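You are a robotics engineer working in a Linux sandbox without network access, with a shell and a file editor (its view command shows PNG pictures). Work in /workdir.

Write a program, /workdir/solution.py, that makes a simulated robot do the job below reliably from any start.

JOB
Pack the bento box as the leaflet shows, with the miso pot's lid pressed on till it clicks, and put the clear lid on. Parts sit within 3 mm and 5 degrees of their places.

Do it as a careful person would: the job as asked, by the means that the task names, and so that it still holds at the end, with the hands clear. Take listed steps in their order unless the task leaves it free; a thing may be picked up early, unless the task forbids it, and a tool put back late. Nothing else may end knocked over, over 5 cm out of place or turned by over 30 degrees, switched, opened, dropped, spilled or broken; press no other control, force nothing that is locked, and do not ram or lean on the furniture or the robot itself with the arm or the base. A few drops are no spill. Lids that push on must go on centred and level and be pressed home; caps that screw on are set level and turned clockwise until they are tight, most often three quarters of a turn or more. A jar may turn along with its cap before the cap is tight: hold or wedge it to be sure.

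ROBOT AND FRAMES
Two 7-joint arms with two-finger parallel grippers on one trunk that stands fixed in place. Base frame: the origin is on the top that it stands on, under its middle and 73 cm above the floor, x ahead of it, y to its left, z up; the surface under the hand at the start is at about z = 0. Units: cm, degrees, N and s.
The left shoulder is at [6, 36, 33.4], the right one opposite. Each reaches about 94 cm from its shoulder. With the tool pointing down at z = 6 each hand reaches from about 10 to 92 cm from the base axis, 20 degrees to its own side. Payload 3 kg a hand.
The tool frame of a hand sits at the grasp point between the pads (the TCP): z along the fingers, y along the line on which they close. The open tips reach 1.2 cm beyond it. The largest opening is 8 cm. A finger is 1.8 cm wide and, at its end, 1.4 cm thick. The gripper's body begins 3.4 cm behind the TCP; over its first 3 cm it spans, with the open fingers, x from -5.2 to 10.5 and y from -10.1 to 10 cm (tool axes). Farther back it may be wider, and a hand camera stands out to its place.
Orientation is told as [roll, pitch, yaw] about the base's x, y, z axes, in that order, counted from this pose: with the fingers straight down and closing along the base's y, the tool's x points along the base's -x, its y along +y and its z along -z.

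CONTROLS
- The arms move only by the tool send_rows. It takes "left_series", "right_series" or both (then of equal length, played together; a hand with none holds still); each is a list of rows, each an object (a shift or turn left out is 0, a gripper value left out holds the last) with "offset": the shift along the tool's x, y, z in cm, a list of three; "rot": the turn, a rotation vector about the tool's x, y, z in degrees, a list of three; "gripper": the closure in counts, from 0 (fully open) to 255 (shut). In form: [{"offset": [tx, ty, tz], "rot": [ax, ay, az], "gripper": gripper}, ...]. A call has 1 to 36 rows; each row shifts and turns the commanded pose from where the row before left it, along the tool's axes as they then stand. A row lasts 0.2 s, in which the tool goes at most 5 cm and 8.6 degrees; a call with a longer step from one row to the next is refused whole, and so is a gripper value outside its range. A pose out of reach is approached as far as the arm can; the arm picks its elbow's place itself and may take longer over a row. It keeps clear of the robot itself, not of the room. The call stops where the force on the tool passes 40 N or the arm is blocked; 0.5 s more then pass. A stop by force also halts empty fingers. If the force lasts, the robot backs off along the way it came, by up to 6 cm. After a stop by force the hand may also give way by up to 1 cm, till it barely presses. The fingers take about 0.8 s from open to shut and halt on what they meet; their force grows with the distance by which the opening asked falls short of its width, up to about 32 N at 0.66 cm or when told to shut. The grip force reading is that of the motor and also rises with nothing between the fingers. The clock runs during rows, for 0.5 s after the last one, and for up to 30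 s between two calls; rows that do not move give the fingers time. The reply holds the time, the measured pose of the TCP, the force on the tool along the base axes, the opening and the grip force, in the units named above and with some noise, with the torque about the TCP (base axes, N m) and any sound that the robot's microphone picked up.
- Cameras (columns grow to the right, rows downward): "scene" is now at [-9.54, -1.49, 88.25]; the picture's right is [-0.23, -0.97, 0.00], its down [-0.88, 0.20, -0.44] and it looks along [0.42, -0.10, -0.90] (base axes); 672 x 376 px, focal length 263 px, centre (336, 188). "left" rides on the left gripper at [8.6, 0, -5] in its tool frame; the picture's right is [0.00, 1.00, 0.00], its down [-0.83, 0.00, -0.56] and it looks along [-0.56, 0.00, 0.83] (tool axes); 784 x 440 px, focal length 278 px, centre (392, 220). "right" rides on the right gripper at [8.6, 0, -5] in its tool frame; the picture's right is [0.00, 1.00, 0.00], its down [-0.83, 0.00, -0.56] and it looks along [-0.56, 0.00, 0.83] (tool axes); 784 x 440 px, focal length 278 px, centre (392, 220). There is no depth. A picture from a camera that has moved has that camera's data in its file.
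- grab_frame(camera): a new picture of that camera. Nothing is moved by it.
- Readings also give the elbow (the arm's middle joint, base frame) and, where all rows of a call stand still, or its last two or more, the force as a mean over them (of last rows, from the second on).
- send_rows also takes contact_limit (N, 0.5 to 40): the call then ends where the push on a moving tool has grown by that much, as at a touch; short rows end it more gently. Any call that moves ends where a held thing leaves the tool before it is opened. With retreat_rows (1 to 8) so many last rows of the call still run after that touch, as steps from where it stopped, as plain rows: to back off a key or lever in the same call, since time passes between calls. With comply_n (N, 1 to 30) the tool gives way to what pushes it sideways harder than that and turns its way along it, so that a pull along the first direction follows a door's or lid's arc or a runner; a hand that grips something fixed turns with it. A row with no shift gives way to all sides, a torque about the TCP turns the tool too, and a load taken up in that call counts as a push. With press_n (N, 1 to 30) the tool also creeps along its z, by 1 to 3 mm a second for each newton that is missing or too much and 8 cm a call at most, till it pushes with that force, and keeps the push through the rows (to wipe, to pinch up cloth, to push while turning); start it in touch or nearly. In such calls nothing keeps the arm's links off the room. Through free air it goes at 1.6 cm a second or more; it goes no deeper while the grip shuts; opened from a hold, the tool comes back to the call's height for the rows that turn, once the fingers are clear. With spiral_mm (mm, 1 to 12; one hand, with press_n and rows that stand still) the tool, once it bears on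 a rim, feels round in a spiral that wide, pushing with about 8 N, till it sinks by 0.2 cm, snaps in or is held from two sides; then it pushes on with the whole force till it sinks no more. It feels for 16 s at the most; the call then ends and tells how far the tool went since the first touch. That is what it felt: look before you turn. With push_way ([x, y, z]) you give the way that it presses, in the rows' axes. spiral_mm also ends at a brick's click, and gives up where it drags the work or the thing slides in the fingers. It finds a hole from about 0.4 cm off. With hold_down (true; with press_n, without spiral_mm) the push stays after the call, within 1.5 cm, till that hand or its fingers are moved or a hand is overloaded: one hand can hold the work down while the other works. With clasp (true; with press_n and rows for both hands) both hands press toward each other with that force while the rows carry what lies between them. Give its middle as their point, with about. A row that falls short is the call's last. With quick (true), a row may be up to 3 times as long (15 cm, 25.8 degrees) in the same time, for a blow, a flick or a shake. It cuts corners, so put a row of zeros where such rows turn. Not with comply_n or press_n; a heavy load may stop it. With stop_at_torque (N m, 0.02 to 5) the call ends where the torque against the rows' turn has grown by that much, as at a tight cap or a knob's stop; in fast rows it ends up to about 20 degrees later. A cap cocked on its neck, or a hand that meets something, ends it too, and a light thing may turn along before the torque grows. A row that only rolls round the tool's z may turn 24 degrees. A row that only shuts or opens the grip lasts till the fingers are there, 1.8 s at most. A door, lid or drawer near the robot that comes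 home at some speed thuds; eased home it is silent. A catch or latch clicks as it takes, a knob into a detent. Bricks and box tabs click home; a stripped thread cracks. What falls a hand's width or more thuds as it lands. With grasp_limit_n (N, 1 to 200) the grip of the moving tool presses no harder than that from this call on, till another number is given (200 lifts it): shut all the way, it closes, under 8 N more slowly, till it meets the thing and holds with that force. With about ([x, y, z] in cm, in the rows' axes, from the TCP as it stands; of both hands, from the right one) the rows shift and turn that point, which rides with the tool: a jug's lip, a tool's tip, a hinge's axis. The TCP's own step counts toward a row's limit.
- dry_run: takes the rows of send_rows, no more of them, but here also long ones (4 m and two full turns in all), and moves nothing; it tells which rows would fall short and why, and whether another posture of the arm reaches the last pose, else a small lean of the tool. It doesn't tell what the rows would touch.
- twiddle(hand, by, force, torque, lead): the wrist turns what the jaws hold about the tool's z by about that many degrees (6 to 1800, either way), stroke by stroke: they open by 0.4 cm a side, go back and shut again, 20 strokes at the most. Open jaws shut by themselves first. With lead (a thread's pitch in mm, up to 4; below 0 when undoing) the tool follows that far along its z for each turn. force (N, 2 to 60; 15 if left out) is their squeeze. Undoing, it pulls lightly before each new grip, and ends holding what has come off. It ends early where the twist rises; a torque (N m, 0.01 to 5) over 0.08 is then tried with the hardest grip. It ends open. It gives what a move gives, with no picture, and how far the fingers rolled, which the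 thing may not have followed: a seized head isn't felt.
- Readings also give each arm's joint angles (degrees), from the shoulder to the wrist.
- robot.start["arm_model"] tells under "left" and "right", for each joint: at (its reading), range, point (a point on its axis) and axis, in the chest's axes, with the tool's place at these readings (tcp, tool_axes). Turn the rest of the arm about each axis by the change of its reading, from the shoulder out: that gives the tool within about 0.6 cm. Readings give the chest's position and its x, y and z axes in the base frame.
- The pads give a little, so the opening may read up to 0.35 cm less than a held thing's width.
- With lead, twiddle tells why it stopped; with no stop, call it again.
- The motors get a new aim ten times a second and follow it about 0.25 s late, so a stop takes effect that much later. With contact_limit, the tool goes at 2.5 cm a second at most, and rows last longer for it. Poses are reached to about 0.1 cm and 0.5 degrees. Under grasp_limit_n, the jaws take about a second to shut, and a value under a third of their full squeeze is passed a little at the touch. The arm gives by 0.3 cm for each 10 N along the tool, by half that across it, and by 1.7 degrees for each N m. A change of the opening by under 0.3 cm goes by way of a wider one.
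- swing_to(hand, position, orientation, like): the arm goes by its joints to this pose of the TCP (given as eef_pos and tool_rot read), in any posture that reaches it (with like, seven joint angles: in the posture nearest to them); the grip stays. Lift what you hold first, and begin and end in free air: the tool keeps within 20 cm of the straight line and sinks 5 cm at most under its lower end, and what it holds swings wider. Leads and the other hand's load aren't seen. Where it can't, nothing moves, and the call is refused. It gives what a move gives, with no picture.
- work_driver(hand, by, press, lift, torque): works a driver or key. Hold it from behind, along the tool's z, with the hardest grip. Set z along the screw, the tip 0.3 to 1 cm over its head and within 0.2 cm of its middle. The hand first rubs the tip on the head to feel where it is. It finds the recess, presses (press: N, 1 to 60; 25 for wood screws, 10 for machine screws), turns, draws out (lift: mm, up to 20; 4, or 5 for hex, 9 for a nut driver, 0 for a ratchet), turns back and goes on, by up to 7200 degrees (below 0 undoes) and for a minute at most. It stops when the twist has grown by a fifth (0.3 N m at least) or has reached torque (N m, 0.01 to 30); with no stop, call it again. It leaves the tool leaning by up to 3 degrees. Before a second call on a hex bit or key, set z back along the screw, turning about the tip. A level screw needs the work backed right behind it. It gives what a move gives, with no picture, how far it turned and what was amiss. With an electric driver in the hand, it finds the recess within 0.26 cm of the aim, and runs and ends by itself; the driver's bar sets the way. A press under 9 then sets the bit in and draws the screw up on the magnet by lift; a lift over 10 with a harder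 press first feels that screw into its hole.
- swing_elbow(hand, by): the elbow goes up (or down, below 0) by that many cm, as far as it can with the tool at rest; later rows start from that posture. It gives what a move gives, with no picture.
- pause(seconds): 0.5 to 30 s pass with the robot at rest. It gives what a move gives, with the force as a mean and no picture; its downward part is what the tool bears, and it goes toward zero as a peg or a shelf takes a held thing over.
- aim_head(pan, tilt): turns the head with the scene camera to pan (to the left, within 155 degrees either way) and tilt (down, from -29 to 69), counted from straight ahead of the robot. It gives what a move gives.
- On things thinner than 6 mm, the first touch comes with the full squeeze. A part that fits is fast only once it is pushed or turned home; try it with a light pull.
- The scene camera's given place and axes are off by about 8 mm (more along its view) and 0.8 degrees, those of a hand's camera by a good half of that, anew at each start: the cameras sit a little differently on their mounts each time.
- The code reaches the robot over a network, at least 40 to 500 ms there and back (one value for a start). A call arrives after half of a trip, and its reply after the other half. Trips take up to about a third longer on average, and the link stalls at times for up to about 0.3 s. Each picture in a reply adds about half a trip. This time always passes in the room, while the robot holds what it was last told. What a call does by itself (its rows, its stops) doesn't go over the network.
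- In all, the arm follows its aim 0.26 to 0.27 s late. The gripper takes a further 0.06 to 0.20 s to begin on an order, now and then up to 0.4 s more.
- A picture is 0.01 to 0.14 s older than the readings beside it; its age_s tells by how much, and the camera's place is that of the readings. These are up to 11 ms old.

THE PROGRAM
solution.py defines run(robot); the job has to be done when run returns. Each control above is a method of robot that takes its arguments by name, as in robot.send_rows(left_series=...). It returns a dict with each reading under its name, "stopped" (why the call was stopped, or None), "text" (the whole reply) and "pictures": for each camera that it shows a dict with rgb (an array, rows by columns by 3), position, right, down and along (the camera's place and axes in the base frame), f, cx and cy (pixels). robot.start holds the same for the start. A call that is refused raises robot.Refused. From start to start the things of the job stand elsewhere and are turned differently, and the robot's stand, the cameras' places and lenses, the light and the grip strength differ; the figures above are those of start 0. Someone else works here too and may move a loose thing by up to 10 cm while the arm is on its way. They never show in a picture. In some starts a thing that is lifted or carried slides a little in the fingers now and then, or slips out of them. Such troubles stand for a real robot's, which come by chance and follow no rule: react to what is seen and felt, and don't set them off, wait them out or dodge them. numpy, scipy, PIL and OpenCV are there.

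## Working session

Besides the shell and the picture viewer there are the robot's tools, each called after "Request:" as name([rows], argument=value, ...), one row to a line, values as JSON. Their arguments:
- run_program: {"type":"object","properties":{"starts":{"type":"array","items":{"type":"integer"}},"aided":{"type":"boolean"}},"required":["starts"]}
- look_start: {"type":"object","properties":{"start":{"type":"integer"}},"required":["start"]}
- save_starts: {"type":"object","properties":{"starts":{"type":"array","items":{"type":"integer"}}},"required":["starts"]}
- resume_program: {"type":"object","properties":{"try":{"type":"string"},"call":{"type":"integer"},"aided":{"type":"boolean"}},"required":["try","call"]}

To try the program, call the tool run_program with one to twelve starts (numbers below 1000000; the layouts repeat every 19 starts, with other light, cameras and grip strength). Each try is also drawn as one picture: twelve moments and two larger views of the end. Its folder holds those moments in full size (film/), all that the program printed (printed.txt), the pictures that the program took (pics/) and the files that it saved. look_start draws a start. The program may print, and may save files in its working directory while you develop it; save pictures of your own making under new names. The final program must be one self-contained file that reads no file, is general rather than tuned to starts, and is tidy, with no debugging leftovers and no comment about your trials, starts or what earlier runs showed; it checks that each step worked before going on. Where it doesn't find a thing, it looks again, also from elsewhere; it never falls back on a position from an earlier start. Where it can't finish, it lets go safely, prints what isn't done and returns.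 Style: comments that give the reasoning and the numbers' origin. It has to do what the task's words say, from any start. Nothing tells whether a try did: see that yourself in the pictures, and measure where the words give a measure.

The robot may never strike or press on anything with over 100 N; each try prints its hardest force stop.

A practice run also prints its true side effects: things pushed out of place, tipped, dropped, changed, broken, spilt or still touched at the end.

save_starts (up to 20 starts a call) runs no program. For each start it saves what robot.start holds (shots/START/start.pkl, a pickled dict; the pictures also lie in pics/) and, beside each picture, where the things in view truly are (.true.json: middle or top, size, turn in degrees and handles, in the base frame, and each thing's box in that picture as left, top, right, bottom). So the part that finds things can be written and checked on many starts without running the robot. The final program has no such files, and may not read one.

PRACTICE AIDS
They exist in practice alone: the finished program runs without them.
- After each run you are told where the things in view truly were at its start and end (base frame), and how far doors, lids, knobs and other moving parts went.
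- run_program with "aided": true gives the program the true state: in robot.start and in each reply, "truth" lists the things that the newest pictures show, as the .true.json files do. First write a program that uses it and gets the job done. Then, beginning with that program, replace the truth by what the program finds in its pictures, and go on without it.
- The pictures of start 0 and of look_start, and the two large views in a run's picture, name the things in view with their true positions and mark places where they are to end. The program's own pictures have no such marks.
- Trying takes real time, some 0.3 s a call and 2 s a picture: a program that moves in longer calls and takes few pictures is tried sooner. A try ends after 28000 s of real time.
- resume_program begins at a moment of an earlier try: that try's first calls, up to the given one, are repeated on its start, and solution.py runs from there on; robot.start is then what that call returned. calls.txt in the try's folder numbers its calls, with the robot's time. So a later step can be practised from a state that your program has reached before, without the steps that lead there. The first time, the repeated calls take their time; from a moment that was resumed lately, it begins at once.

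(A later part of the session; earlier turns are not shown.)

```bash
cd /workdir && sed -n 1,124p src/30_job.py; sed -n 554,730p src/30_job.py
```

```text
# ------------------------------------------------------------------ gripping

# tool: the tool's pose; width: of the thing between the fingers; opening: before closing;
# flaw: what speaks against it, on the scale of `Packer.effort`; odd: whether it is a makeshift.
Grip = namedtuple('Grip', 'arm tool width opening flaw odd', defaults=[0.0, False])
HOVER = 4.6   # the last look is taken from this far above a grip
MEETING = np.array([39.0, 3.0, 20.0])   # where a divider changes hands: well within both arms' reach


def clearance(tool, opening, obstacles, width=np.inf):
    """Least distance (0.5 at most) between the hand and the obstacles' points, or the board's level.

    With the width of a thing to grip, the way of the closing fingers counts too.
    """
    axes, blocks = tool_axes(*tool[3:]), hand_blocks(opening)
    blocks[3:, 0, 1] = min(opening, width + 0.4) / 2
    lowest = tool[2] + np.minimum(blocks[:3, 0] * axes[2], blocks[:3, 1] * axes[2]).sum(1).min()
    x, y, z = axes.T @ obstacles.T - np.c_[tool[:3] @ axes]
    by_fingers = (np.abs(x) < 1.4) & (np.abs(y) < opening / 2 + 3.1) & (z < TIP + 0.5)
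    points = np.c_[x, np.abs(y), z][by_fingers | (z < -2.9) & (np.abs(x) < 11.5) & (np.abs(y) < 10.6)]
    beyond = np.maximum(blocks[:, None, 0] - points, points - blocks[:, None, 1])
    gaps = np.linalg.norm(np.maximum(beyond, 0), axis=2) + np.minimum(beyond.max(2), 0)
    return min(gaps.min(initial=0.5), lowest - BOARD)


def wall_points(part, pose, inset=0.0):
    """Points all over a thing's sides."""
    a, b, height = np.array(part.size) - [2 * inset, 2 * inset, 0]
    if part is CLEAR_LID:
        height = 1.3
    if part.period == 180:
        corners = np.array([[a, b], [-a, b], [-a, -b], [a, -b], [a, b]]) / 2
        edge = np.vstack([np.linspace(p, q, int(apart(p, q) / 0.6) + 2)
                          for p, q in zip(corners, corners[1:])])
    else:
        edge = heading(np.arange(0, 360, 15)).T * a / 2
    return placed(pose, np.vstack([np.c_[edge, np.full(len(edge), z)] for z in np.arange(height, 0, -1.0)]))


def inside(part, pose, points, margin=0.0):
    """Which of these points lie within a thing."""
    x, y, z = np.abs(attitude(pose).inv().apply(points - middle_of(part, pose))).T
    a, b, c = np.array(part.size) / 2 + margin
    return (z < c) & ((x < a) & (y < b) if part.period == 180 else np.hypot(x, y) < a)


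def covers(part, pose, point, margin=0.0):
    """Whether a point lies within a thing's outline, seen from above."""
    return bool(inside(part, pose, np.append(point[:2], middle_of(part, pose)[2]), margin))


def lowest_tip(tool, opening):
    return placed(tool, list(product((-0.9, 0.9), (-opening / 2 - 1.4, opening / 2 + 1.4), [-TIP])))[:, 2].min()


def tool_to_touch(point, angles):
    """The tool's pose that has its shut tips on a point. A leaning hand touches with their lower edge."""
    return np.r_[point - tool_axes(*angles) @ [-0.9 * np.clip(angles[1] / 10, -1, 1), 0, TIP], angles]


def drawn_back(tool, by):
    """The pose `by` cm higher in the plane between the fingers."""
    return np.r_[placed(tool * [1, 1, 1, 1, 0, 1], [0, 0, by]), tool[3:]]


def holds(part):
    """Every way in which fingers can close on a part, in its own frame.

    Each is the hand's turn, roll and lean, the width between the fingers and the point that they meet.
    """
    height = part.size[2]
    if part is CLEAR_LID:
        return [((turn, 0, lean), 1.2, (0, 0, height)) for turn in (0, 180) for lean in (0, 15, 25, 33, 40)]
    if part in DIVIDERS:
        # One that has to change hands is held 7 cm or more off its middle, to leave room for the other hand.
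        ends = np.outer((7, 8.5, 10) if part is LONG_DIVIDER else (7,), (-1, 1)).ravel()
        return [((turn, roll, 0), height if roll % 180 else part.size[1], (x, 0, height / 2 + 1.5 * heading(roll)[0]))
                for turn in (0, 180) for roll in (0, 90, 180, 270) for x in (ends if roll else (0, -3, 3, -6, 6))]
    turns = [*product(range(0, 360, 90 if part.period == 180 else 15), [0]), (0, 90), (0, -90)]
    return [((turn, roll, lean), height if roll else part.size[turn % 180 == 0], (0, 0, height / 2))
            for turn, roll in turns for lean in range(-180, 180, 5)]


def purchases(thing, tool):
    """Where the pads can take hold, for a tool whose TCP is at the point of one of the `holds`; the best first.

    Each is its flaw, how far the tips go past that point, and how far aside. They may
    stop short of it where the thing's sides run parallel that far.
    """
    part = thing.part
    x, y, z = ((surface(part, thing.pose) - tool[:3]) @ tool_axes(*tool[3:])).T
    flat = not (part.large or part in BALLS)
    faces = [np.r_[[[0, 0]], 0.8 * np.c_[x, z][flat & (out > out.max() - 0.12)]] for out in (y, -y)]
    return sorted((30 * (1.3 - depth) + 50 * abs(aside), depth, aside)
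                  for depth in (1.3, 0.9, 0.6, 0.35, 0.15, -0.15, -0.45, -0.7) if depth < part.size[2] / 2 + 0.2
                  for aside in ((0,) if part.large else (0, 0.35, -0.35, 0.65, -0.65, 1.1, -1.1))
                  if all(((abs(face[:, 0] - aside) < 0.7) & (face[:, 1] < depth - 0.14)).any() for face in faces))


def righting_lean(held):
    """The tool's pose, at the origin, whose lean makes a thing held at `held` as upright as it can."""
    up = frame(held)[:3, 2]
    return np.array([0, 0, 0, 0, np.clip(bearing([up[2], -up[0]]), -35, 55), 0])


def tool_to_put(goal, held, like):
    """The tool's pose, near `like`, that brings a thing held at `held` (in its frame) to `goal`."""
    tool = np.r_[compose(goal, relative(held, np.zeros(4))), like[4:]]
    tool[3] = like[3] + wrap(tool[3] - like[3])
    return tool


# ------------------------------------------------------------------ the table

# Places from which the hand's camera looks down to search the table; the first
# three take in all of it, the others look past what the fingers may have hidden.
STATIONS = [(38, -5, 40), (40, -33, 34), (31, 20, 34),
            (46, 8, 34), (38, 28, 30), (46, -18, 32), (28, -32, 32), (22, 8, 30), (48, -40, 36)]
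# Things that are easily told go first; a doubtful one can't then be taken to lie on them.
SEARCH_ORDER = (CLEAR_LID, POT_LID, GREEN_CUP, ORANGE_CUP, OMELETTE, SUSHI, RICE, POT,
                LONG_DIVIDER, SHORT_DIVIDER, TOMATO, MEATBALL)
SURE = 0.4    # likeness times the outline's support, above which a thing counts as seen


class Packer(Table):

    def __init__(self, robot):
        super().__init__(robot)
        self.origin = None     # the grip by which the load was taken up
        self.capped = False    # whether the pot's lid has clicked
        self.corrections = 0   # how often a packed thing has been touched again
        self.shaken = False    # whether what is packed has to be looked over
        self.misses = []       # the tool's poses in grips that have failed

    def grips(self, arm, thing, pitches, deepest):
        """Ways for this arm to grip a thing from above, clear of all else."""
        part, pose = thing.part, thing.pose
        obstacles = self.obstacles(thing)
        if part is CLEAR_LID:
            turns = {turn: (6.0, 1.2)[turn % 180 == 0] for turn in (0, 90, 180, 270)}
        elif part.period == 180:
            turns = {turn: part.size[turn % 180 == 0] for turn in (0, 90, 180, 270)}
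        else:
            turns = {turn: part.size[1] for turn in range(0, 360, 15)}
        # In the box there may be room only for a shallower or narrower grip, or one a little aside.
        tight = covers(BOX, self.box, pose)
        bites = np.arange(deepest, 0.24, -0.15)[:9 if tight else 1]
        spares = (2.0,) if part is CLEAR_LID else (1.4, 0.8, 0.45)
        shifts = (0, 0.1, -0.1, 0.2, -0.2) if tight else (0,)

        def fitting(bite, pitch, offset, turn):
            width, height = turns[turn], part.size[2] - bite + TIP * np.cos(np.radians(pitch))
            tool = np.r_[compose(pose, np.array([offset, 0, height, turn])), pitch, 0]
            tool[:2] += heading(tool[3]) * 0.8 * np.sin(np.radians(pitch))
            tool[3] = arm.yaw_for(tool, tool[3])
            if width < 7 and min(arm.ease(tool), arm.ease(raised(tool, TRAVEL + 1)), arm.base_gap(tool) - 9.5) >= 0:
                for spare, shift in product(spares, shifts):
                    shifted = tool + np.r_[shift * heading(tool[3] + 90), 0, 0, 0, 0]
                    if clearance(shifted, width + spare, obstacles, width) > 0.11:
                        return Grip(arm, shifted, width, width + spare, 30 * abs(offset))
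            return None
        # Near the leaflet, the hand may have room only towards one end of a divider.
        for way in product(pitches, (0, -3, 3, -6, 6) if part in DIVIDERS else (0,), turns):
            if fitting(bites[-1], *way):
                yield next(filter(None, (fitting(bite, *way) for bite in bites)))

    def puts(self, grip, thing, goal):
        """Poses of the tool that set the thing at `goal`, the fingers closing across the box."""
        part, held = thing.part, relative(grip.tool[:4], thing.pose)
        if part.period == 0:
            yaws = [goal[3] + held[3], goal[3] + held[3] + 180]
        elif part is CLEAR_LID or part in DIVIDERS or abs(wrap(held[3], 180)) < 1:
            yaws = [goal[3], goal[3] + 180][:360 // part.period]
        else:
            yaws = []
        if part is OMELETTE and yaws:
            yaws = [thing.pose[3] + wrap(goal[3] - thing.pose[3], 180)]
        for yaw in yaws:
            tool = tool_to_put(np.append(goal[:3], yaw), held, grip.tool)
            tool[3] = grip.arm.yaw_for(tool, tool[3])
            yield tool

    def any_grips(self, arm, thing):
        """Ways for this arm to grip a thing however it lies.

        The hand can lean by -33 to 50 degrees, and roll by 23, before its body is as low as its tips.
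        """
        part, obstacles, ground = thing.part, self.obstacles(thing), surface(thing.part, thing.pose)[:, 2].min()
        obstacles = obstacles[np.hypot(*(obstacles - thing.middle)[:, :2].T) < part.size[0] / 2 + 13]
        if part in DIVIDERS and thing.middle[2] < 0.5:
            # It lies flat on the table. With the hand's body resting on the box's rim, the tips still get 2 mm of it.
            obstacles[:, 2] -= 0.45
        angles, widths, points = zip(*holds(part))
        turns = (attitude(thing.pose) * Rotation.from_euler('ZXY', angles, degrees=True)).as_euler('ZYX', degrees=True)

        def gap(tool, width, opening):
            """The least clearance on the way in; below 0 if the tips would meet the ground first."""
            least = clearance(tool, opening, obstacles, width)
            if least < 0.11 or lowest_tip(tool, opening) < ground - 0.1:
                return -1
            return min(least, *(clearance(drawn_back(tool, by), opening, obstacles, width) for by in (1.5, 3)))
        for turn, width, point in zip(turns, widths, points):
            if not (-34 < turn[1] < 51 and abs(turn[2]) < 23):
                continue
            tool = np.r_[placed(thing.pose, point), turn]
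            tool[3] = arm.yaw_for(tool, tool[3])
            if min(arm.ease(tool), arm.base_gap(tool) - 9.5) < 0:
                continue
            for flaw, depth, aside in purchases(thing, tool):
                deep = np.r_[placed(tool, [-aside, 0, TIP - depth]), tool[3:]]
                if gap(deep, width, width + 0.6) > 0.11:
                    least, opening = max((gap(deep, width, width + spare) + 0.01 * spare, width + spare)
                                         for spare in (1.6, 1.0, 0.6))
                    flaw += 2 * abs(tool[5]) + 4 * abs(point[0]) + 40 * (0.5 - least)
                    yield Grip(arm, deep, width, opening, flaw + RANDOM.uniform(0, 10), True)
                    break

    def resting_puts(self, grip, thing, spots):
        """(grip, put) for setting a thing down at each spot, square to the box and as upright as may be.

        Let go within 35 degrees of upright, it drops onto its foot; from upside down it takes two goes.
        """
        part, arm, obstacles = thing.part, grip.arm, self.obstacles(thing)
        held = relative(grip.tool, thing.pose)
        leaning = righting_lean(held)
        for spot, turn in product(spots, range(0, 360, 180 if part.large else 45)):
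            askew = abs(wrap(turn, part.period)) if part.period else 0
            for share in (1, 0.9, 0.8, 0.5):
                put = leaning * share
                put[3] = arm.yaw_for(spot, spot[3] + turn - compose(put, held)[3])
                end = compose(put, held)
                lowest = min(surface(part, end)[:, 2].min(), lowest_tip(put, grip.opening))
                put[:3] = spot[:3] - np.append(middle_of(part, end)[:2], lowest)
                if clearance(put, grip.opening, obstacles) > 0.3:
                    # Within 20 cm of the trunk, the forearm of a leaning hand has little room.
                    flaw = (6 * max(tilt(end) - 12, 0) + 1.5 * askew + apart(spot, spots[0])
                            + abs(put[4]) * max(0, 20 - put[0]) / 2
                            + 300 * sum(apart(spot, dead) < 5 for dead in self.dead_ends))
                    yield grip._replace(flaw=grip.flaw + flaw), put
                    break

    def effort(self, grip, put):
        """How awkward a grip and its put are; infinite if out of reach, or if the grip has failed twice."""
        arm, tool = grip.arm, grip.tool
        ease = min(arm.ease(pose) for pose in (tool, put, raised(put, max(put[2], TRAVEL + 1))))
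        misses = sum(apart(miss, tool) < 1.2 and abs(wrap(miss[3] - tool[3], 180)) < 20 for miss in self.misses)
        if ease < 0 or misses > 1:
            return np.inf
        return (grip.flaw + 150 * misses + 60 * (arm.side == 'left') + 2 * abs(tool[4])
                - 30 * (grip.opening - grip.width) + 60 * max(0, 2 - ease) + 30 * max(0, 11.5 - arm.base_gap(tool))
                + 0.2 * abs(put[3] - tool[3]) + 0.2 * abs(put[3] - 90 * arm.sign))

    def choose(self, options):
        """The easiest of the (grip, put) options that the robot confirms to be in reach."""
        ranked = sorted(((self.effort(*option), k) for k, option in enumerate(options)))
        for cost, k in ranked[:20]:
            grip, put = options[k]
            if cost < np.inf:
                arm = grip.arm
                self.use(arm)
                if arm.can_follow(*arm.route(arm.aim, grip.tool), *arm.route(grip.tool, put)):
                    return grip, put
                note('   no', arm.side, grip.tool, put, arm.base_gap(grip.tool))  # DEV
        return None

    def direct_ways(self, thing, goal):
        """Each (grip, put) that takes an upright thing straight to `goal`."""
        part = thing.part
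        pitches = (0, 15, 25, 33, 40) if part is CLEAR_LID else (0,)
        # The fingers don't fit into a cup, and a fall of over 2 mm rolls the lumpy meatball
        # over. So it is held as high as will do: 1.2 mm higher, it would work its way out.
        bite = 1.24 if part is MEATBALL and not thing.fallen else part.bite
        return ((grip, put) for arm in self.arms.values() for grip in self.grips(arm, thing, pitches, bite)
                for put in self.puts(grip, thing, goal))

    def fetching_ways(self, thing):
        """Each grip's best (grip, put) to a free spot from which there is a roomy way into the box."""
        part, grips = thing.part, []
        goal = compose(self.box, np.array(dict(LEAFLET)[part]))

        def promise(grip):
            held = relative(grip.tool, thing.pose)
            return self.effort(grip, grip.tool) + 6 * max(tilt(compose(righting_lean(held), held)) - 12, 0)

        def roomy(spot):
            thing.pose, pose = spot, thing.pose
            wide = any(grip.opening > grip.width + 1.3 and self.effort(grip, put) < np.inf
                       for grip, put in self.direct_ways(thing, goal))
            thing.pose = pose
            return wide
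        for arm in self.arms.values():
            usual = [] if thing.tumbled else self.grips(arm, thing, (0, -10, -18, -25, -31, 15, 30, 40), part.bite)
            usual = [grip for grip in usual if promise(grip) < np.inf]
            grips += sorted(usual or self.any_grips(arm, thing), key=promise)[:14]
        if part is CLEAR_LID:
            spots = [] if thing.home is None else [thing.home]
        else:
            spots = list(islice(filter(roomy, self.free_spots(thing)), 8)) if grips else []
        return [way for grip in grips
                for way in sorted(self.resting_puts(grip, thing, spots), key=lambda way: self.effort(*way))[:1]]
```

```bash
cd /workdir && sed -n 731,1135p src/30_job.py
```

```text
    def hover(self, tool, grip):
        if self.arm.travel(raised(tool, max(tool[2] + HOVER, 7.2)), opening=grip.opening):
            return True
        self.arm.lift_elbow(0)
        return False

    def sight(self, thing, grip):
        """Brings the hand over a thing. Gives the grip's pose, or None if the thing has moved."""
        part, planned = thing.part, thing.pose.copy()

        def tool():
            return tool_to_put(thing.pose, relative(grip.tool[:4], planned), grip.tool)

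        def unmoved(within):
            return (thing in self.things and not thing.tumbled
                    and apart(thing.pose, planned) < within and abs(thing.pose[3] - planned[3]) < 10)
        # A long thing, or one in the box, shows well only from above; the close
        # look then just has to tell that nothing has moved since.
        large, boxed = part.large, covers(BOX, self.box, planned)
        seen = True
        if part in DIVIDERS:
            seen = self.see_divider(thing)
        elif large:
            seen = self.see(self.look_from(*planned[:2], 24, wrap(planned[3] + 90, 180)), thing)
        elif boxed:
            seen = self.inspect(thing)
        if seen and unmoved(1.0):
            if not self.hover(tool(), grip):
                return None
            view = self.look()
            if not boxed and (large or not self.see(view, thing)):
                # A look too slanting to measure by may still show the outline where it was.
                pose, agreement = fit(view, part, thing.pose, reach=0.3)
                note('   hover', relative(thing.pose, pose), agreement)  # DEV
                aside = abs(relative(thing.pose, pose)[1]) if large else apart(thing.pose, pose)
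                seen = agreement > 0.25 and aside < 0.35
        if not seen:
            # It may be just where it was, and only hidden from close by.
            self.find(thing)
            seen = not large and unmoved(0.4) and self.hover(tool(), grip)
        return tool() if seen and unmoved(1.0) else None

    def close_on(self, thing, grip, tool, above):
        """Comes down from `above` and shuts the fingers. Tells whether they hold the thing."""
        arm, part = self.arm, thing.part
        if abs(arm.opening - grip.opening) > 0.12:
            arm.open_to(grip.opening)
        # A tumbled thing is known less well, and the tips may meet the ground first.
        slack = 0.35 * grip.odd
        # Held above its middle, a ball would be squeezed out by over 3 N.
        shallow = part in BALLS and lowest_tip(tool, 0) > thing.middle[2] + 0.3
        if (arm.feel_to(above) and arm.trim(above, 0.05 if covers(BOX, self.box, tool) else 0.12)
                and any(arm.feel_to(tool, step=0.5 - 0.3 * grip.odd) or arm.at[2] < tool[2] + 0.2 + slack
                        for _ in range(2))):
            arm.trim(tool, 0.15, 0.05 if part is MEATBALL else 0.12)
            arm.shut(2.5 if shallow else part.force)
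            note('   shut', arm.at - tool, arm.opening)  # DEV
            # The pads give, so the opening reads up to 0.35 less than the width.
            arm.holding = max(grip.width - 0.5 - slack, 0.15) < arm.opening < grip.width + 0.25 + slack
        self.origin = grip._replace(tool=arm.at.copy())
        if not arm.holding:
            note('   MISSED', arm.at - tool, arm.opening, DEV.mark(self, 'missed'))  # DEV
            self.misses.append(tool)
            arm.open_to(grip.opening)
            arm.rise()
            self.find(thing)
        return arm.holding

    def take(self, thing, grip):
        """Grips a thing. Gives its pose in the tool's frame, or None if it has to be planned anew."""
        arm, part = self.arm, thing.part
        if grip.odd:
            above = drawn_back(grip.tool, 3.0)
            taken = self.hover(above - [0, 0, 2, 0, 0, 0], grip) and self.close_on(thing, grip, grip.tool, above)
            return relative(arm.at, thing.pose) if taken else None
        tool = self.sight(thing, grip)
        if tool is None:
            return None
        # In the box the fingers first have to pass between wall and divider.
        above = RIM + TIP + 0.2 if covers(BOX, self.box, tool) else thing.pose[2] + part.size[2] + TIP + 0.5
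        if not self.close_on(thing, grip, tool, raised(tool, above)):
            return None
        # The fingers have centred and squared it; along them it is where it was seen.
        held = relative(arm.at[:4], thing.pose)
        held[1] = 0
        if part.period == 180:
            held[3] -= wrap(held[3], 90)
        if part is CLEAR_LID:
            self.draw_out(thing)
            self.origin.tool[:2] = arm.at[:2]
        thing.pose = compose(self.origin.tool[:4], held)
        thing.home = thing.pose.copy()
        return held

    def draw_out(self, thing):
        """An arm's base bulges to 10 cm from its axis, and would catch the edge of what lies under it."""
        arm, edge = self.arm, wall_points(thing.part, thing.pose)[:, :2]
        away = min((point - shoulder[:2] for point in edge for shoulder in SHOULDERS.values()), key=np.linalg.norm)
        if np.linalg.norm(away) < 10.7:
            shift = heading(bearing(away)) * 10.7 - away
            arm.move(raised(arm.aim, arm.aim[2] + 0.3), arm.aim + np.r_[shift, 0.3, 0, 0, 0], step=0.4)

    def hangs_level(self, held):
        """Whether the clear lid is seen to hang level. Sets its height and turn in `held` to those seen."""
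        tool = self.arm.at[:4]
        pose, agreement = fit(self.look(), CLEAR_LID, compose(tool, held), (0, 1, 2, 3), 0.5, strict=False)
        note('   hangs', relative(tool, pose) - held, agreement, DEV.slide(self.arm, CLEAR_LID, held))  # DEV
        if agreement > 0.3:
            held[2:] = relative(tool, pose)[2:]
        return agreement > 0.3

    def lift(self, height):
        """Raises the load gently and straight up, so that it doesn't swing in the light grip."""
        arm = self.arm
        return arm.move(raised(arm.aim, height), step=0.5) and arm.holding

    def carry(self, part, held, place, put):
        """Carries the load over its place in the box, wherever that is by then.

        Gives the tool's pose that sets it down, or None if it did not get there.
        """
        arm = self.arm
        height = RIM + (4.0 if part is CLEAR_LID else 1.3) - held[2]
        if not self.lift(height) or part is CLEAR_LID and not self.hangs_level(held):
            return None
        for fresh in (False, True):
            tool = tool_to_put(compose(self.box, place), held, put)
            if not (arm.travel(raised(tool, height), height, step=1.5) and arm.holding):
                return None
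            if part is CLEAR_LID:
                # The box can't be measured through it.
                return tool_to_put(compose(self.box, place), held, put) if self.hangs_level(held) else None
            if fresh or self.box_still(self.look()):
                note('   carried', arm.opening, None if fresh else DEV.slide(arm, part, held))  # DEV
                return tool
            self.locate_box()

    def bring(self, thing, place):
        """One attempt to bring a thing to its place in the box. Tells whether it was put there."""
        part, goal = thing.part, compose(self.box, place)
        if thing.tumbled and part in DIVIDERS:
            held, put = self.rescue(thing, goal)
        else:
            choice = None if thing.tumbled else self.choose(list(self.direct_ways(thing, goal)))
            if not choice:
                note('BRING', part.name, thing.pose, self.arm.side, 'fetch')  # DEV
                self.set_aside(thing)
                return False
            grip, put = choice
            note('BRING', part.name, thing.pose, grip.arm.side, grip.tool, '%.2f' % grip.opening, 'put', put)  # DEV
            held = self.take(thing, grip)
        if held is None:
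            return False
        arm = self.arm
        # The plan has settled which way round the thing goes in.
        turn = put[3] + held[3] - goal[3]
        place = place + [0, 0, 0, turn - (wrap(turn, part.period) if part.period else 0)]
        # It stays level if the hand keeps the pitch at which it really gripped.
        put[4] = arm.at[4]
        # A divider that doesn't go in may have slid along the fingers.
        for slide in (0, 0.4, -0.4, 0) if part in DIVIDERS else (0,) if part is CLEAR_LID else (0, 0):
            tool = self.carry(part, held + [slide, 0, 0, 0], place, put)
            if tool is not None and self.put_in(part, tool):
                thing.pose = compose(self.box, place)
                return True
            if tool is None or not arm.holding:
                break
            note('   BLOCKED', arm.at - tool, DEV.mark(self, 'blocked'))  # DEV
            arm.move(raised(arm.aim, tool[2] - place[2] + RIM + 1.5), step=2.0)
            if part is not CLEAR_LID:
                self.locate_box()
        self.recover(thing)
        return False

    def recover(self, thing):
        """After a carry that failed: puts the load back if it is still held, and finds out where it is."""
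        arm, self.shaken = self.arm, True
        if arm.holding:
            self.put_back()
        else:
            note('   LOST', arm.at, arm.opening, DEV.mark(self, 'lost'))  # DEV
            self.misses += [self.origin.tool] * self.origin.odd
            thing.pose, thing.fallen = np.r_[arm.at[:2], 0, 0], True
            arm.rise()
        if thing.fallen:
            self.find(thing)
        else:
            self.locate_box()

    def set_aside(self, *things):
        """One attempt to bring to a free spot one of these things, which have strayed or which no upright hand gets."""
        if not any(self.fetch(thing) for thing in things):
            self.make_room(things[RANDOM.integers(len(things))])

    def fetch(self, thing):
        """Takes a thing to where it can be gripped as usual. Tells whether there was a way to try."""
        choice = self.choose(self.fetching_ways(thing))
        if not choice:
            return False
        (grip, put), arm, height = choice, self.arm, 13 if thing.part.large else TRAVEL + 1
        end = compose(put, relative(grip.tool, thing.pose))
        note('RIGHTING', thing.part.name, arm.side, grip.tool, '%.2f' % grip.opening, 'put', put, 'end tilt %.0f' % tilt(end))  # DEV
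        self.shaken |= covers(BOX, self.box, thing.middle)
        if self.take(thing, grip) is not None:
            thing.place = None
            if not (self.lift(max(height, arm.aim[2] + 3)) and arm.travel(raised(put, height), step=1.5)
                    and self.set_down(put, 0)):
                self.dead_ends += [put] * arm.holding
                self.recover(thing)
                return True
            # What was in the way of a grip may be gone now.
            self.misses.clear()
            thing.pose = end if grip.odd else end[:4]
            if grip.odd:
                thing.fallen = True
                self.find(thing)
        return True

    def stacks(self):
        """What has been set in or on its seat, and those seats."""
        return {top: seat for top, (seat, _) in SEATS.items() if self.packed(top) or top is POT_LID and self.capped}

    def pile(self, thing):
        """A thing, and the seat that goes along with it."""
        return [thing, self.seat(thing.part)] if thing.part in self.stacks() and self.seat(thing.part) else [thing]

    def neighbours(self, thing):
        """The small things (of a pile, the upper) that may be in the fingers' way to this one, the nearest first."""
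        body, compartment = surface(thing.part, thing.pose), relative(self.box, thing.pose)[:2]
        others = [other for other in self.things
                  if not (other is thing or other.part.large or other.part in self.stacks().values())]
        if covers(BOX, self.box, thing.middle):
            others = [other for other in others if min(relative(self.box, other.pose)[:2] * compartment) > 0]
        gaps = {other: min(cdist(surface(each.part, each.pose), body).min() for each in self.pile(other))
                for other in others}
        return sorted((other for other in gaps if gaps[other] < 2.5), key=gaps.get)

    @staticmethod
    def tops(thing):
        """Points at which the shut tips can press on a thing."""
        part, middle, body = thing.part, thing.middle, surface(thing.part, thing.pose)
        if part is CLEAR_LID:
            # Its handle may be out of reach under an arm; anywhere else on its top will do.
            return placed(thing.pose, list(product((-9, 0, 9), (-6.5, 6.5), [1.3])))
        if part in CUPS and tilt(thing.pose) < 15:
            return placed(thing.pose, [[0, 0, CUP_FLOOR]])
        spots = middle + attitude(thing.pose).apply([[x, 0, 0] for x in ((0, -4, 4) if part.large else (0,))])
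        return [np.append(spot[:2], body[np.hypot(*(body - spot)[:, :2].T) < 2.6, 2].max(initial=spot[2] + 0.2))
                for spot in spots]

    def jams(self, mover, shifts):
        """For each shift, whether it takes a thing or its seat farther into what stands as high as its foot."""
        pile, counts = self.pile(mover), 0
        obstacles = self.obstacles(*pile)
        for each in pile:
            points = obstacles[obstacles[:, 2] > surface(each.part, each.pose)[:, 2].min() - 0.2]
            points[:, 2] = each.middle[2]
            margin = 0.3 if each.part in DIVIDERS else -0.3
            counts += np.array([inside(each.part, each.pose, points - shift, margin).sum() for shift in (0, *shifts)])
        return counts[1:] > counts[0]

    def loosening(self, thing, mover):
        """(shift, flaw) for the slides of `mover` that leave `thing` least crowded."""
        pile, own = self.pile(mover), mover is thing
        body, fixed = surface(thing.part, thing.pose), self.obstacles(thing, *pile)
        moved = np.vstack([surface(each.part, each.pose) for each in pile])

        def crowding(shift):
            """Other things near by count, and so does an arm's base, which keeps the hands off within 20 cm."""
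            beside = fixed - shift if own else np.vstack([fixed, moved + shift])
            gaps = cdist(body[:, :2], beside[beside[:, 2] > body[:, 2].min() + 0.3, :2]).min(1, initial=9)
            spot = thing.middle + own * shift
            return (np.log(np.exp(-gaps).mean() + 0.01) + 0.05 * apart(spot, MEETING)
                    + 0.5 * sum(max(0, 20 - apart(spot, base)) for base in SHOULDERS.values()))
        shifts = [np.append(length * heading(turn), 0) for length in (1.2, 2.2) for turn in range(0, 360, 20)]
        # Chance has a say, so that what does not help is not tried for ever.
        losses = (np.array([crowding(shift) for shift in shifts]) - crowding(np.zeros(3))
                  + 0.3 * self.jams(mover, shifts) + RANDOM.uniform(0, 0.1, len(shifts)))
        return [(shifts[k], 200 * losses[k]) for k in np.argsort(losses)[:12]]

    def ways_out(self, divider):
        """(shift, flaw) for slides to the nearest places where the hand, 20 cm wide, has room to grip a divider."""
        pose, ways = divider.pose, []
        directions = [np.append(heading(pose[3] + turn), 0) for turn in range(0, 360, 10)]
        for length in np.arange(0.7, 20, 0.7):
            directions = list(compress(directions, ~self.jams(divider, [length * each for each in directions])))
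            for direction in directions:
                divider.pose = np.r_[pose[:3] + length * direction, pose[3:]]
                if any(self.effort(grip, grip.tool) < np.inf
                       for arm in self.arms.values() for grip in self.any_grips(arm, divider)):
                    ways.append((min(length + 0.5, 3.2) * direction, 20 * length + RANDOM.uniform(0, 20)))
            divider.pose = pose
            if len(ways) > 3 or not directions:
                break
        return ways

    def drags(self, mover, slides):
        """Each (grip, put) in which the shut tips press on a thing and make one of these slides."""
        obstacles = self.obstacles(*self.pile(mover))
        leads = (0,) if mover.part in (*CUPS, CLEAR_LID) else (0, 0.55)
        for (shift, flaw), arm, top, turn, lead, lean in product(slides, self.arms.values(), self.tops(mover),
                                                                 range(0, 360, 45), leads, (0, -20)):
            angles = [arm.yaw_for(top, self.box[3] + turn), lean, 0]
            tool = tool_to_touch(top + lead * shift / np.linalg.norm(shift), angles)
            put = tool + np.r_[shift, 0, 0, 0]
            if all(arm.base_gap(pose) > 9.5 and clearance(pose, 0, obstacles) > 0.11 for pose in (tool, put)):
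                yield Grip(arm, tool, 0, 0, flaw + 30 * lead), put

    def slide_out(self, thing):
        return self.drag(thing, {thing: self.ways_out(thing)})

    def loosen(self, thing):
        return self.drag(thing, {mover: self.loosening(thing, mover) for mover in (thing, *self.neighbours(thing))})

    def drag(self, thing, slides):
        """Slides a thing or a neighbour in the best of the ways given for each. Tells whether one could be tried."""
        movers = {mover: list(self.drags(mover, slides[mover])) for mover in slides}
        choice = self.choose([way for ways in movers.values() for way in ways])
        if not choice:
            return False
        (arm, tool, *_), put = choice
        mover = next(mover for mover, ways in movers.items() if any(put is way[1] for way in ways))
        note('   DRAG', mover.part.name, mover.middle, tool, put[:2] - tool[:2], choice[0].flaw)  # DEV
        if (arm.travel(raised(tool, max(TRAVEL, tool[2] + 2)), opening=0)
                and self.stroke(tool, put[:4] - tool[:4], 1.0)):
            self.misses.clear()
            for each in self.pile(mover):
                each.pose[:2] += (put[:2] - tool[:2]) / 2
        else:
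            self.misses.append(tool)
        if mover.tumbled and mover is not thing:
            self.find(mover)
        thing.fallen = True
        self.find(thing)
        return True

    def line_up(self, thing):
        """Nudges a thing to its compartment's middle line, where the fingers fit. Tells whether it was off it."""
        x, y, _, turn = relative(self.box, thing.pose)[:4]
        place = np.array([x, np.copysign(4.5, y), FLOOR, 0 if thing.part.period == 180 else turn])
        off = (covers(BOX, self.box, thing.pose) and thing.part not in BALLS and self.within_nudge(thing, place)
               and max(np.divide(self.offset(thing, place), (0.2, 4))) > 1)
        if off:
            self.nudge(thing, place)
            self.inspect(thing)
        return off

    def make_room(self, thing):
        """No hand gets at this thing: it is slid aside, or a neighbour is taken or slid away."""
        self.shaken |= covers(BOX, self.box, thing.middle)
        singles = [other for other in self.neighbours(thing) if len(self.pile(other)) == 1]
        means = [(self.line_up, thing), *product((self.fetch, self.line_up), singles)]
        # What does not help must not be all that is ever tried.
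        means.insert(RANDOM.choice([0, len(means)], p=[0.3, 0.7]), (self.loosen, thing))
        if thing.part in DIVIDERS:
            means.insert(RANDOM.choice([0, 1], p=[0.8, 0.2]), (self.slide_out, thing))
        handled = next((what for how, what in means if how(what)), None)
        if handled is None:
            self.misses.clear()
        if handled is not thing:
            self.find(thing)

    def rescue(self, thing, goal):
        """Gets a fallen divider into the usual grip. Gives its pose in the tool's frame and the put, or two Nones.

        One that lies flat can only be gripped across its width, so the other hand takes it over.
        """
        part, options = thing.part, []
        for arm in self.arms.values():
            for grip in self.any_grips(arm, thing):
                held = relative(grip.tool, thing.pose)
                if tilt(held) < 45:
                    options += [(grip, put) for put in self.slot_puts(arm, held[:4], goal)]
                else:
                    # With its camera turned away, the hand can roll only in a contorted posture of the arm.
                    meeting = self.meeting(arm, part, held)
                    options += [(grip._replace(flaw=grip.flaw + 1.5 * abs(meeting[3])), meeting)]
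        choice = self.choose(options)
        if not choice:
            self.make_room(thing)
            return None, None
        grip, put = choice
        note('BRING', part.name, thing.pose, grip.arm.side, grip.tool, '%.2f' % grip.opening, 'put', put, 'rescue')  # DEV
        standing = tilt(relative(grip.tool, thing.pose)) < 45
        if not standing:
            # The other hand will need its camera set.
            self.use(self.other)
            self.use(grip.arm)
        held, arm = self.take(thing, grip), self.arm
        if held is None:
            return None, None
        # The fingers have centred and squared it.
        held[3:] -= wrap(held[3:], 90)
        held[1] -= middle_of(part, held)[1]
        if self.lift(max(14, arm.aim[2] + 5)):
            if standing and arm.move(arm.aim * [1, 1, 1, 1, 0, 0]) and arm.holding:
                return held[:4], put
            held = None if standing else self.hand_over(part, held, put)
            if held is not None:
                return held, max(self.slot_puts(self.arm, held, goal), key=self.arm.ease)
        self.recover(thing)
        return None, None

    @staticmethod
    def slot_puts(arm, held, goal):
```

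```bash
cd /workdir && ls -d */ | head -30; ls -d runs/057* tries/057* 2>/dev/null; cat tools/exp_div.py; sed -n 1135,1345p src/30_job.py
```

```text
dev/
pics/
runs/
shots/
src/
src_v1/
src_v2/
start0/
tools/
view/
runs/057_start102
runs/057_start105
runs/057_start106
runs/057_start110
runs/057_start111
runs/057_start112
runs/057_start113
runs/057_start114
runs/057_start115
runs/057_start116


class Dropper(Packer):
    def carry(self, part, held, place, put):
        arm, rng = self.arm, self.rng
        first = part not in self.done
        self.done.add(part)
        if not first or part not in DIVIDERS: return super().carry(part, held, place, put)
        height = RIM + 1.3 - held[2]
        self.lift(height)
        tool = tool_to_put(compose(self.box, place), held, put)
        rows = arm._rows(arm.route(arm.aim, raised(tool, height), height), 1.5, 6.5)
        k = int(len(rows) * rng.uniform(0.05, 0.95)) + 1
        poses = [p.copy() for _, p in rows[:k + 3]]
        if k > 1: arm.move(*poses[:k - 1], step=1.6)
        arm.holding = False
        note('   INJECT', part.name, arm.at)
        arm.move(*(poses[k - 1:] or [arm.aim]), step=1.6, opening=min(arm.opening + 1.0, 8))
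        return None

    def advance(self):
        if self.pending()[0][0] not in DIVIDERS: raise Trouble('dividers are in')
        super().advance()


def run(robot):
    seed = int(abs(sum(robot.start['right_wrist_force']) * 1000 + robot.start['left_eef_pos'][0] * 100 + robot.start['right_eef_pos'][1]*100))
    robot = DEV.wrap(robot)
    packer = Dropper(robot); packer.rng = np.random.default_rng(seed); packer.done = set()
    for stage in (packer.pack, packer.withdraw):
        try:
            stage()
        except Exception as trouble:
            note(traceback.format_exc())
            print('Stopped:', trouble)
    raise RuntimeError('practice harness, not the solution')
    def slot_puts(arm, held, goal):
        for turn in (0, 180):
            put = tool_to_put(goal + [0, 0, 0, turn], held, np.zeros(6))
            put[3] = arm.yaw_for(put, put[3])
            yield put

    @staticmethod
    def meeting(arm, part, held):
        """The tool's pose that holds a divider's top edge out to the other arm; each hand rolls half way."""
        roll = arm.sign * tilt(held) / 2
        tool = max((np.r_[0, 0, 0, 0, 0, roll], np.r_[0, 0, 0, 180 * arm.sign, 0, -roll]),
                   key=lambda tool: arm.sign * frame(compose(tool, held))[1, 2])
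        tool[:3] = MEETING - middle_of(part, compose(tool, held))
        # Any nearer, the arm would have to fold up and put its elbow out.
        tool[0] = max(tool[0], MEETING[0] - 3)
        return tool

    def hand_over(self, part, held, meeting):
        """Passes a divider to the other hand. Gives its pose in that hand's frame, or None."""
        giver, taker = self.arm, self.other
        # It is turned only there, where its ends are clear of the leaflet.
        for pose in np.linspace(np.r_[meeting[:3], giver.aim[3:]], meeting, 3):
            if not giver.move(pose, step=1.5):
                return None
            giver.lift_elbow()
        if not (giver.trim(meeting) and giver.holding):
            return None
        divider, behind = compose(giver.at, held), part.size[2] - part.bite + TIP
        tool = min((compose(divider, np.array([0, 0, behind, turn])) for turn in (0, 180)),
                   key=lambda tool: abs(tool[3]))
        if (taker.move(drawn_back(tool, 12), drawn_back(tool, 3), opening=2.4) and taker.trim(drawn_back(tool, 3))
                and taker.feel_to(tool) and taker.trim(tool)):
            taker.shut(part.force)
            taker.holding = 0.15 < taker.opening < 0.65
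        note('   HAND OVER', taker.at - tool, taker.opening, taker.force, giver.at - meeting)  # DEV
        held = relative(taker.at, divider)
        leaver = giver if taker.holding else taker
        leaver.open_to(leaver.opening + 1.6)
        leaver.move(drawn_back(leaver.aim, 8), step=1.5)
        leaver.park()
        if leaver is taker:
            return None
        self.arm, spot = taker, self.origin.tool
        self.origin = Grip(taker, np.r_[spot[:2], behind, taker.yaw_for(spot, spot[3]), 0, 0], 0, 0)
        if not (taker.move(taker.aim * [1, 1, 1, 1, 0, 0]) and taker.holding):
            return None
        return np.array([held[0], 0, held[2], held[3] - wrap(held[3], 180)])

    def put_in(self, part, tool):
        """Lowers the load into its place and lets go. Keeps hold of it if it is blocked."""
        if part in DIVIDERS:
            return self.slot_in(part, tool)
        if part is POT_LID and not self.capped:
            return self.cap(tool)
        if part is CLEAR_LID:
            return self.cover(tool)
        if part in BALLS:
            # The tips have to stay clear of the cup's rim, or they would drag it as they open.
            return self.set_down(tool, max(CUP_RIM + TIP + 0.07 - tool[2], 0), level=0.05)
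        return self.set_down(tool, part.drop)

    def release(self, by=None):
        """Opens no wider than there is room for in the box, and lifts the hand clear."""
        arm = self.arm
        arm.open_to(arm.opening + (by or (0.44 if arm.opening > 4 else 0.8)))
        arm.rise()

    def set_down(self, tool, drop, level=0.12):
        arm = self.arm
        low, near = raised(tool, tool[2] + drop), raised(tool, tool[2] + drop + 0.4)
        if arm.feel_to(near) and arm.trim(near, 0.1) and arm.feel_to(low, step=0.25):
            arm.trim(low, 0.06, level)
        note('   down', arm.at - tool)  # DEV
        # A thing that has slid down in the fingers lands early; what
        # else it could come down on is at least 2 cm higher.
        if not arm.holding or arm.at[2] > near[2] + 0.4:
            return False
        self.release()
        return True

    def put_back(self):
        """Sets the load down where it was taken from."""
        arm, tool = self.arm, self.origin.tool
        note('   PUT BACK')  # DEV
        arm.travel(raised(tool, TRAVEL + 1), step=3.0)
        arm.feel_to(raised(tool, tool[2] + 3))
        arm.trim(raised(tool, tool[2] + 3))
        arm.feel_to(tool)
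        self.release()

    def press(self, spot, top, force):
        """Presses on a top with the shut finger tips. Gives how much too high they found it."""
        arm = self.arm
        tool = tool_to_touch(np.append(spot[:2], top), arm.aim[3:])
        arm.move(raised(tool, arm.aim[2]), opening=0)
        arm.shut(200)
        arm.feel_to(raised(tool, tool[2] - 0.6), 3, 0.3)
        arm.feel_to(raised(tool, tool[2] - 1.6), force, 0.2)
        excess = arm.at[2] - tool[2]
        note('   pressed', excess)  # DEV
        arm.rise()
        return excess

    def slot_in(self, part, tool):
        """A divider has only 1 mm of play at each end, so it goes in one end first.

        That end is dipped below the rim and slid against the wall, which nudges the light
        box along; the other end then has all the play. The gap between the ribs is felt for.
        """
        arm = self.arm
        along, across = (np.append(heading(tool[3] + turn), 0) for turn in (0, 90))
        corner = np.append(self.box[:2], FLOOR) + part.size[0] / 2 * along

        def pose(slide, height, tilt=0.0, aside=0.0):
            tilted = swung(tool, corner, tilt * across)
            tilted[:3] += slide * along + aside * across + [0, 0, height - FLOOR]
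            return tilted

        def reach(goal):
            # A push of over 3 N on an end would turn the divider in the fingers.
            free = arm.feel_to(goal, 2.2, 0.3) or arm.feel_to(goal, 2.2, 0.3)
            note('   slot', free, (arm.at - goal)[:3] @ np.array([along, across, [0, 0, 1]]).T, '%.2f' % (arm.at - goal)[3])  # DEV
            return arm.holding and abs(arm.at[2] - goal[2]) < 0.25
        above, dipped = pose(-0.27, RIM + 0.9, 4), RIM - 0.4
        if not (reach(above) and arm.trim(above, 0.05) and reach(pose(-0.27, dipped, 4))
                and reach(pose(0.22, dipped, 4)) and reach(pose(0.22, dipped))):
            return False
        # The short one is held right above the long one, which the finger tips must not reach.
        lowest = FLOOR if part is LONG_DIVIDER else FLOOR + part.bite + 0.15
        for aside in (0, 0.1, -0.1, 0.2, -0.2):
            note('   aside', aside)  # DEV
            if aside:
                reach(pose(0.14, dipped + 0.1, 0, aside))
                arm.trim(pose(0.14, dipped + 0.1, 0, aside), 0.05)
            if reach(pose(0.14, lowest + 0.7, 0, aside)):
                arm.feel_to(pose(0.14, lowest, 0, aside), 2.2, 0.3)
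                self.release()
                middle = arm.at[:3] + along * ((corner - arm.at[:3]) @ along - part.size[0] / 2)
                if self.press(middle, FLOOR + part.size[2], 6) > 0.3:
                    raise Trouble(f'the {part.name} has jammed')
                return True
        return False

    def cap(self, tool):
        """Presses the pot's lid on, and keeps hold of it till it has clicked.

        It drops over the neck within 1 mm, and under 12 N mostly draws the light pot in from 3 mm.
        """
        arm, pot = self.arm, self.seat(POT_LID)
        clicks, height = arm.clicks, arm.aim[2]
        for radius, turn in ((0, 0), *product((0.15, 0.3), (0, 180, 90, 270))):
            # The pot shows just below the lid; a try that failed may have moved it.
            seen, agreement = fit(self.look(load=1.5), POT, pot.pose, (0, 1))
            note('   pot', seen - pot.pose, agreement, DEV.error(POT, seen))  # DEV
            if agreement > 0.6:
                tool[:2] += seen[:2] - pot.pose[:2]
                pot.pose = seen
            above = tool + np.r_[radius * heading(tool[3] + turn), 1.3, 0, 0, 0]
            if not (arm.feel_to(above) and arm.trim(above, 0.05) and arm.holding):
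                return False
            arm.feel_to(raised(above, tool[2] - 0.3), 2, 0.15)
            note('   lid touch', radius, turn, arm.at - tool, arm.clicks)  # DEV
            arm.feel_to(raised(above, tool[2] - 1.0), 12 + 20 * radius, 0.15)
            if arm.clicks > clicks:
                self.capped = True
                self.release()
                return True
            arm.move(raised(arm.aim, height), step=1.0)
        return False

    def cover(self, tool):
        """The clear lid has about 1 mm of play each way, so it goes on one corner first.

        That corner is hooked over the box's from outside and drawn in, which squares the
        light box in it; the other two sides then have all the play as they come down.
        """
        arm = self.arm
        along, across = (np.append(heading(self.box[3] + turn), 0) for turn in (0, 90))
        corner = placed(self.box, [-12.3, 9.3, COVERED])

        def pose(out, height, end=0.0, side=0.0):
            """`end` and `side` are tilts; 2.5 and 3.2 degrees lift the far skirts by 1 cm."""
            tilted = swung(tool, corner, -end * across - side * along)
            tilted[:3] += out * (across - along) + [0, 0, height - COVERED]
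            return tilted
        above = pose(0.45, RIM + 0.6, 2.5, 3.2)
        if not (arm.feel_to(above) and arm.trim(above, 0.08)):
            return False
        # It keeps drawing as it levels out, or the joints' slip of 1 mm would use up the play.
        for stage in ((0.45, RIM - 0.5, 2.5, 3.2), (-0.3, RIM - 0.5, 2.5, 3.2), (-0.42, RIM - 0.5, 2.5),
                      (-0.54, RIM - 0.5), (-0.58, COVERED + 0.2), (-0.5, COVERED - 0.1)):
            free = arm.feel_to(pose(*stage), 5, 0.15)
            note('   cover', stage, free, arm.at - pose(*stage), arm.force)  # DEV
            if not arm.holding or arm.at[2] > max(pose(*stage)[2], tool[2] + 0.1) + 0.3:
                return False
        home = arm.at.copy()
        self.release(2.0)
        # With one side still on the rim, the handle would stand 0.5 higher.
        excess = self.press(self.box[:2] + home[:2] - tool[:2], COVERED + CLEAR_LID.size[2], 12)
        if excess > 0.25:
            arm.move(raised(home, arm.aim[2]), opening=self.origin.opening)
            arm.feel_to(raised(home, home[2] + excess))
            arm.shut(CLEAR_LID.force)
            arm.holding = arm.opening > 0.5
        return abs(excess) <= 0.25

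    def reach_over(self, spot, level, opening, turn):
        """Brings the fingers over a spot in the box; they close across it, turned by `turn`.

        Gives the pose that has their tips at `level`, or None if they did not get there.
        """
```

```bash
cd /workdir && ls runs/057_start106 runs/057_start106/pics | head -60; cut -c1-220 runs/057_start106/printed.txt | head -70; grep -n "" runs/057_start106/calls.txt | head -70 | cut -c1-150
```

```text
runs/057_start106:
calls.txt
film
film.png
log.pkl
notes.txt
pics
printed.txt
solution.py
trace.txt

runs/057_start106/pics:
000_left.json
000_left.png
000_right.json
000_right.png
000_scene.json
000_scene.png
005_right.json
005_right.png
007_right.json
007_right.png
010_right.json
010_right.png
012_right.json
012_right.png
015_right.json
015_right.png
017_right.json
017_right.png
020_right.json
020_right.png
023_right.json
023_right.png
025_right.json
025_right.png
028_right.json
028_right.png
030_right.json
030_right.png
036_right.json
036_right.png
039_right.json
039_right.png
048_right.json
048_right.png
052_right.json
052_right.png
054_right.json
054_right.png
057_right.json
057_right.png
060_right.json
060_right.png
063_right.json
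063_right.png
066_right.json
066_right.png
069_right.json
069_right.png
Stopped: the long divider could not be packed
Traceback (most recent call last):
  File "solution.py", line 2930, in run
    raise RuntimeError('practice harness, not the solution')
RuntimeError: practice harness, not the solution
1:1 1.8 s swing_to
2:2 3.0 s send_rows
3:3 5.2 s send_rows
4:4 5.7 s grab_frame
5:5 8.7 s send_rows
6:6 9.1 s grab_frame
7:7 12.2 s send_rows
8:8 12.7 s grab_frame
9:9 15.1 s send_rows
10:10 15.6 s grab_frame
11:11 19.7 s send_rows
12:12 20.2 s grab_frame
13:13 24.4 s send_rows
14:14 24.9 s grab_frame
15:15 28.2 s send_rows
16:16 28.6 s grab_frame
17:17 34.0 s send_rows
18:18 34.6 s grab_frame
19:19 37.2 s send_rows
20:20 37.6 s grab_frame
21:21 40.7 s send_rows
22:22 41.2 s grab_frame
23:23 45.5 s send_rows
24:24 45.9 s grab_frame
25:25 61.2 s swing_to
26:26 61.7 s dry_run
27:27 65.6 s send_rows
28:28 66.1 s grab_frame
29:29 71.2 s send_rows
30:30 71.8 s grab_frame
31:31 74.1 s send_rows
32:32 76.1 s send_rows
33:33 77.4 s send_rows
34:34 80.6 s send_rows
35:35 83.1 s send_rows
36:36 87.0 s send_rows
37:37 87.4 s grab_frame
38:38 89.1 s send_rows
39:39 91.2 s send_rows
40:40 91.7 s grab_frame
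41:41 93.4 s send_rows
42:42 93.9 s grab_frame
43:43 96.2 s send_rows
44:44 96.7 s grab_frame
45:45 99.0 s swing_to
46:46 100.3 s send_rows
47:47 100.8 s grab_frame
48:48 103.2 s send_rows
49:49 103.7 s grab_frame
50:50 117.1 s send_rows
51:51 117.5 s grab_frame
52:52 125.6 s send_rows
53:53 126.0 s grab_frame
54:54 131.6 s send_rows
55:55 132.0 s grab_frame
56:56 134.4 s send_rows
57:57 134.8 s grab_frame
58:58 137.3 s swing_to
59:59 138.8 s send_rows
60:60 139.3 s grab_frame
61:61 141.6 s send_rows
62:62 142.1 s grab_frame
63:63 155.9 s send_rows
64:64 156.3 s grab_frame
65:65 158.3 s swing_to
66:66 162.8 s dry_run
67:67 169.2 s send_rows
68:68 171.2 s send_rows
69:69 174.6 s send_rows
70:70 178.7 s send_rows
```

```bash
cd /workdir && cut -c1-200 runs/057_start106/notes.txt | grep -v "slot plain" | head -50
```

```text
   [pic 0 call 4 t 5 find_box]
   [pic 1 call 6 t 9 calibrate]
   [pic 2 call 8 t 12 calibrate]
   [pic 3 call 10 t 15 calibrate]
   [pic 4 call 12 t 20 calibrate]
   [pic 5 call 14 t 24 calibrate]
calibrated right [-0.18 -0.39  0.42 -0.38  0.17  0.52] [ 27.22  -4.45   0.   -98.01] 0.87
   [pic 6 call 16 t 28 locate_box]
   box [ 0.01 -0.03  0.   -0.08] 0.68 err [ 0.03  0.02  0.   -0.09]
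   [pic 7 call 18 t 34 find_leaflet]
leaflet [ 55.03  -5.13   0.   -90.81] 1.00 1.10948
   [pic 8 call 20 t 37 survey]
   [pic 9 call 22 t 41 survey]
   [pic 10 call 24 t 46 survey]
found bento lid [ 27.15 -37.62   0.   -90.48] 0.88 err [-0.05 -0.02  0.   -0.48]
found pot lid [ 49.54 -17.07   0.   -90.  ] 0.9991293
found green side cup [ 49.64   5.32   0.   -90.  ] 0.94592386 err [0.04 0.02 0.   0.  ]
found orange side cup [ 42.89  -1.83   0.   -90.  ] 0.95463175 err [-0.01 -0.03  0.    0.  ]
found omelette slice [ 26.85  17.26   0.8  -93.27] 0.99999565 err [-0.05  0.06  0.   -0.27]
found omelette slice [ 27.2   23.86   0.8  -86.79] 0.90222317 err [-0.    0.16  0.    6.21]
found sushi roll [ 19.98  24.16   0.8  -90.49] 1.00 err [0.08 0.06 0.   2.51]
found sushi roll [ 19.61  17.69   0.8  -91.55] 0.93 err [0.01 0.09 0.   1.45]
found rice roll [ 35.44  23.21   0.8  -91.78] 1 err [ 0.04 -0.09  0.    1.22]
found rice roll [ 35.06  16.76   0.8  -91.05] 1 err [-0.04 -0.04  0.    1.95]
found rice roll [ 35.79  29.81   0.8  -93.46] 0.94 err [-0.01  0.01  0.   -0.46]
found miso pot [ 44.74  -9.47   0.   -90.  ] 1.00 err [0.04 0.03 0.   0.  ]
found long divider [ 48.32 -36.33   1.   -96.72] 0.8178044 err [ 0.02 -0.03  0.    0.28]
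found short divider [ 44.75 -35.91   1.   -96.69] 0.9237476 err [-0.05 -0.01  0.    0.31]
found cherry tomato [ 20.36  30.82   0.8  -90.  ] 0.93734765 err [0.06 0.02 0.   0.  ]
found meatball [ 27.64  30.46   0.8  -90.  ] 1 err [0.04 0.06 0.   0.  ]
BRING long divider [ 48.32 -36.33   1.   -96.72] right [ 48.32 -36.33   4.3   83.28   0.     0.  ] 1.80 put [27.23 -4.48  3.8  81.91  0.    0.  ]
   [pic 11 call 28 t 66 see_divider]
   ends long divider err [ 0.07 -0.03  0.    0.17]
   ends short divider err [-0.01  0.01  0.    0.19]
   [pic 12 call 30 t 71 sight]
   hover [ 0.01 -0.08  0.   -0.03] 0.88
   shut [-0.01 -0.01 -0.04  0.33  0.1   0.  ] 0.37
   <35> stopped in row 8 (right hand): the held thing left the tool
   INJECT long divider [ 43.61 -28.97   9.34  83.     0.1    0.  ]
   [pic 13 call 37 t 87 lost]
   LOST [32.4  -8.94  9.19 82.2   0.3  -0.2 ] 1.01
   FIND long divider
   [pic 14 call 40 t 91 locate_box]
   box [-0.06  0.1   0.    0.38] 0.79 err [-0.03  0.13  0.    0.3 ]
   [pic 15 call 42 t 93 look_round]
   [pic 16 call 44 t 96 look_round]
   [pic 17 call 47 t 100 look_round]
   [pic 18 call 49 t 103 look_round]
   examine long divider 0.22 [22.58  5.36  2.16] [88.96  1.21 -8.92] tilt 9 true [46.4, -33.2, 2.6] yaw -96 tilt 39
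   [pic 19 call 51 t 117 find]
```

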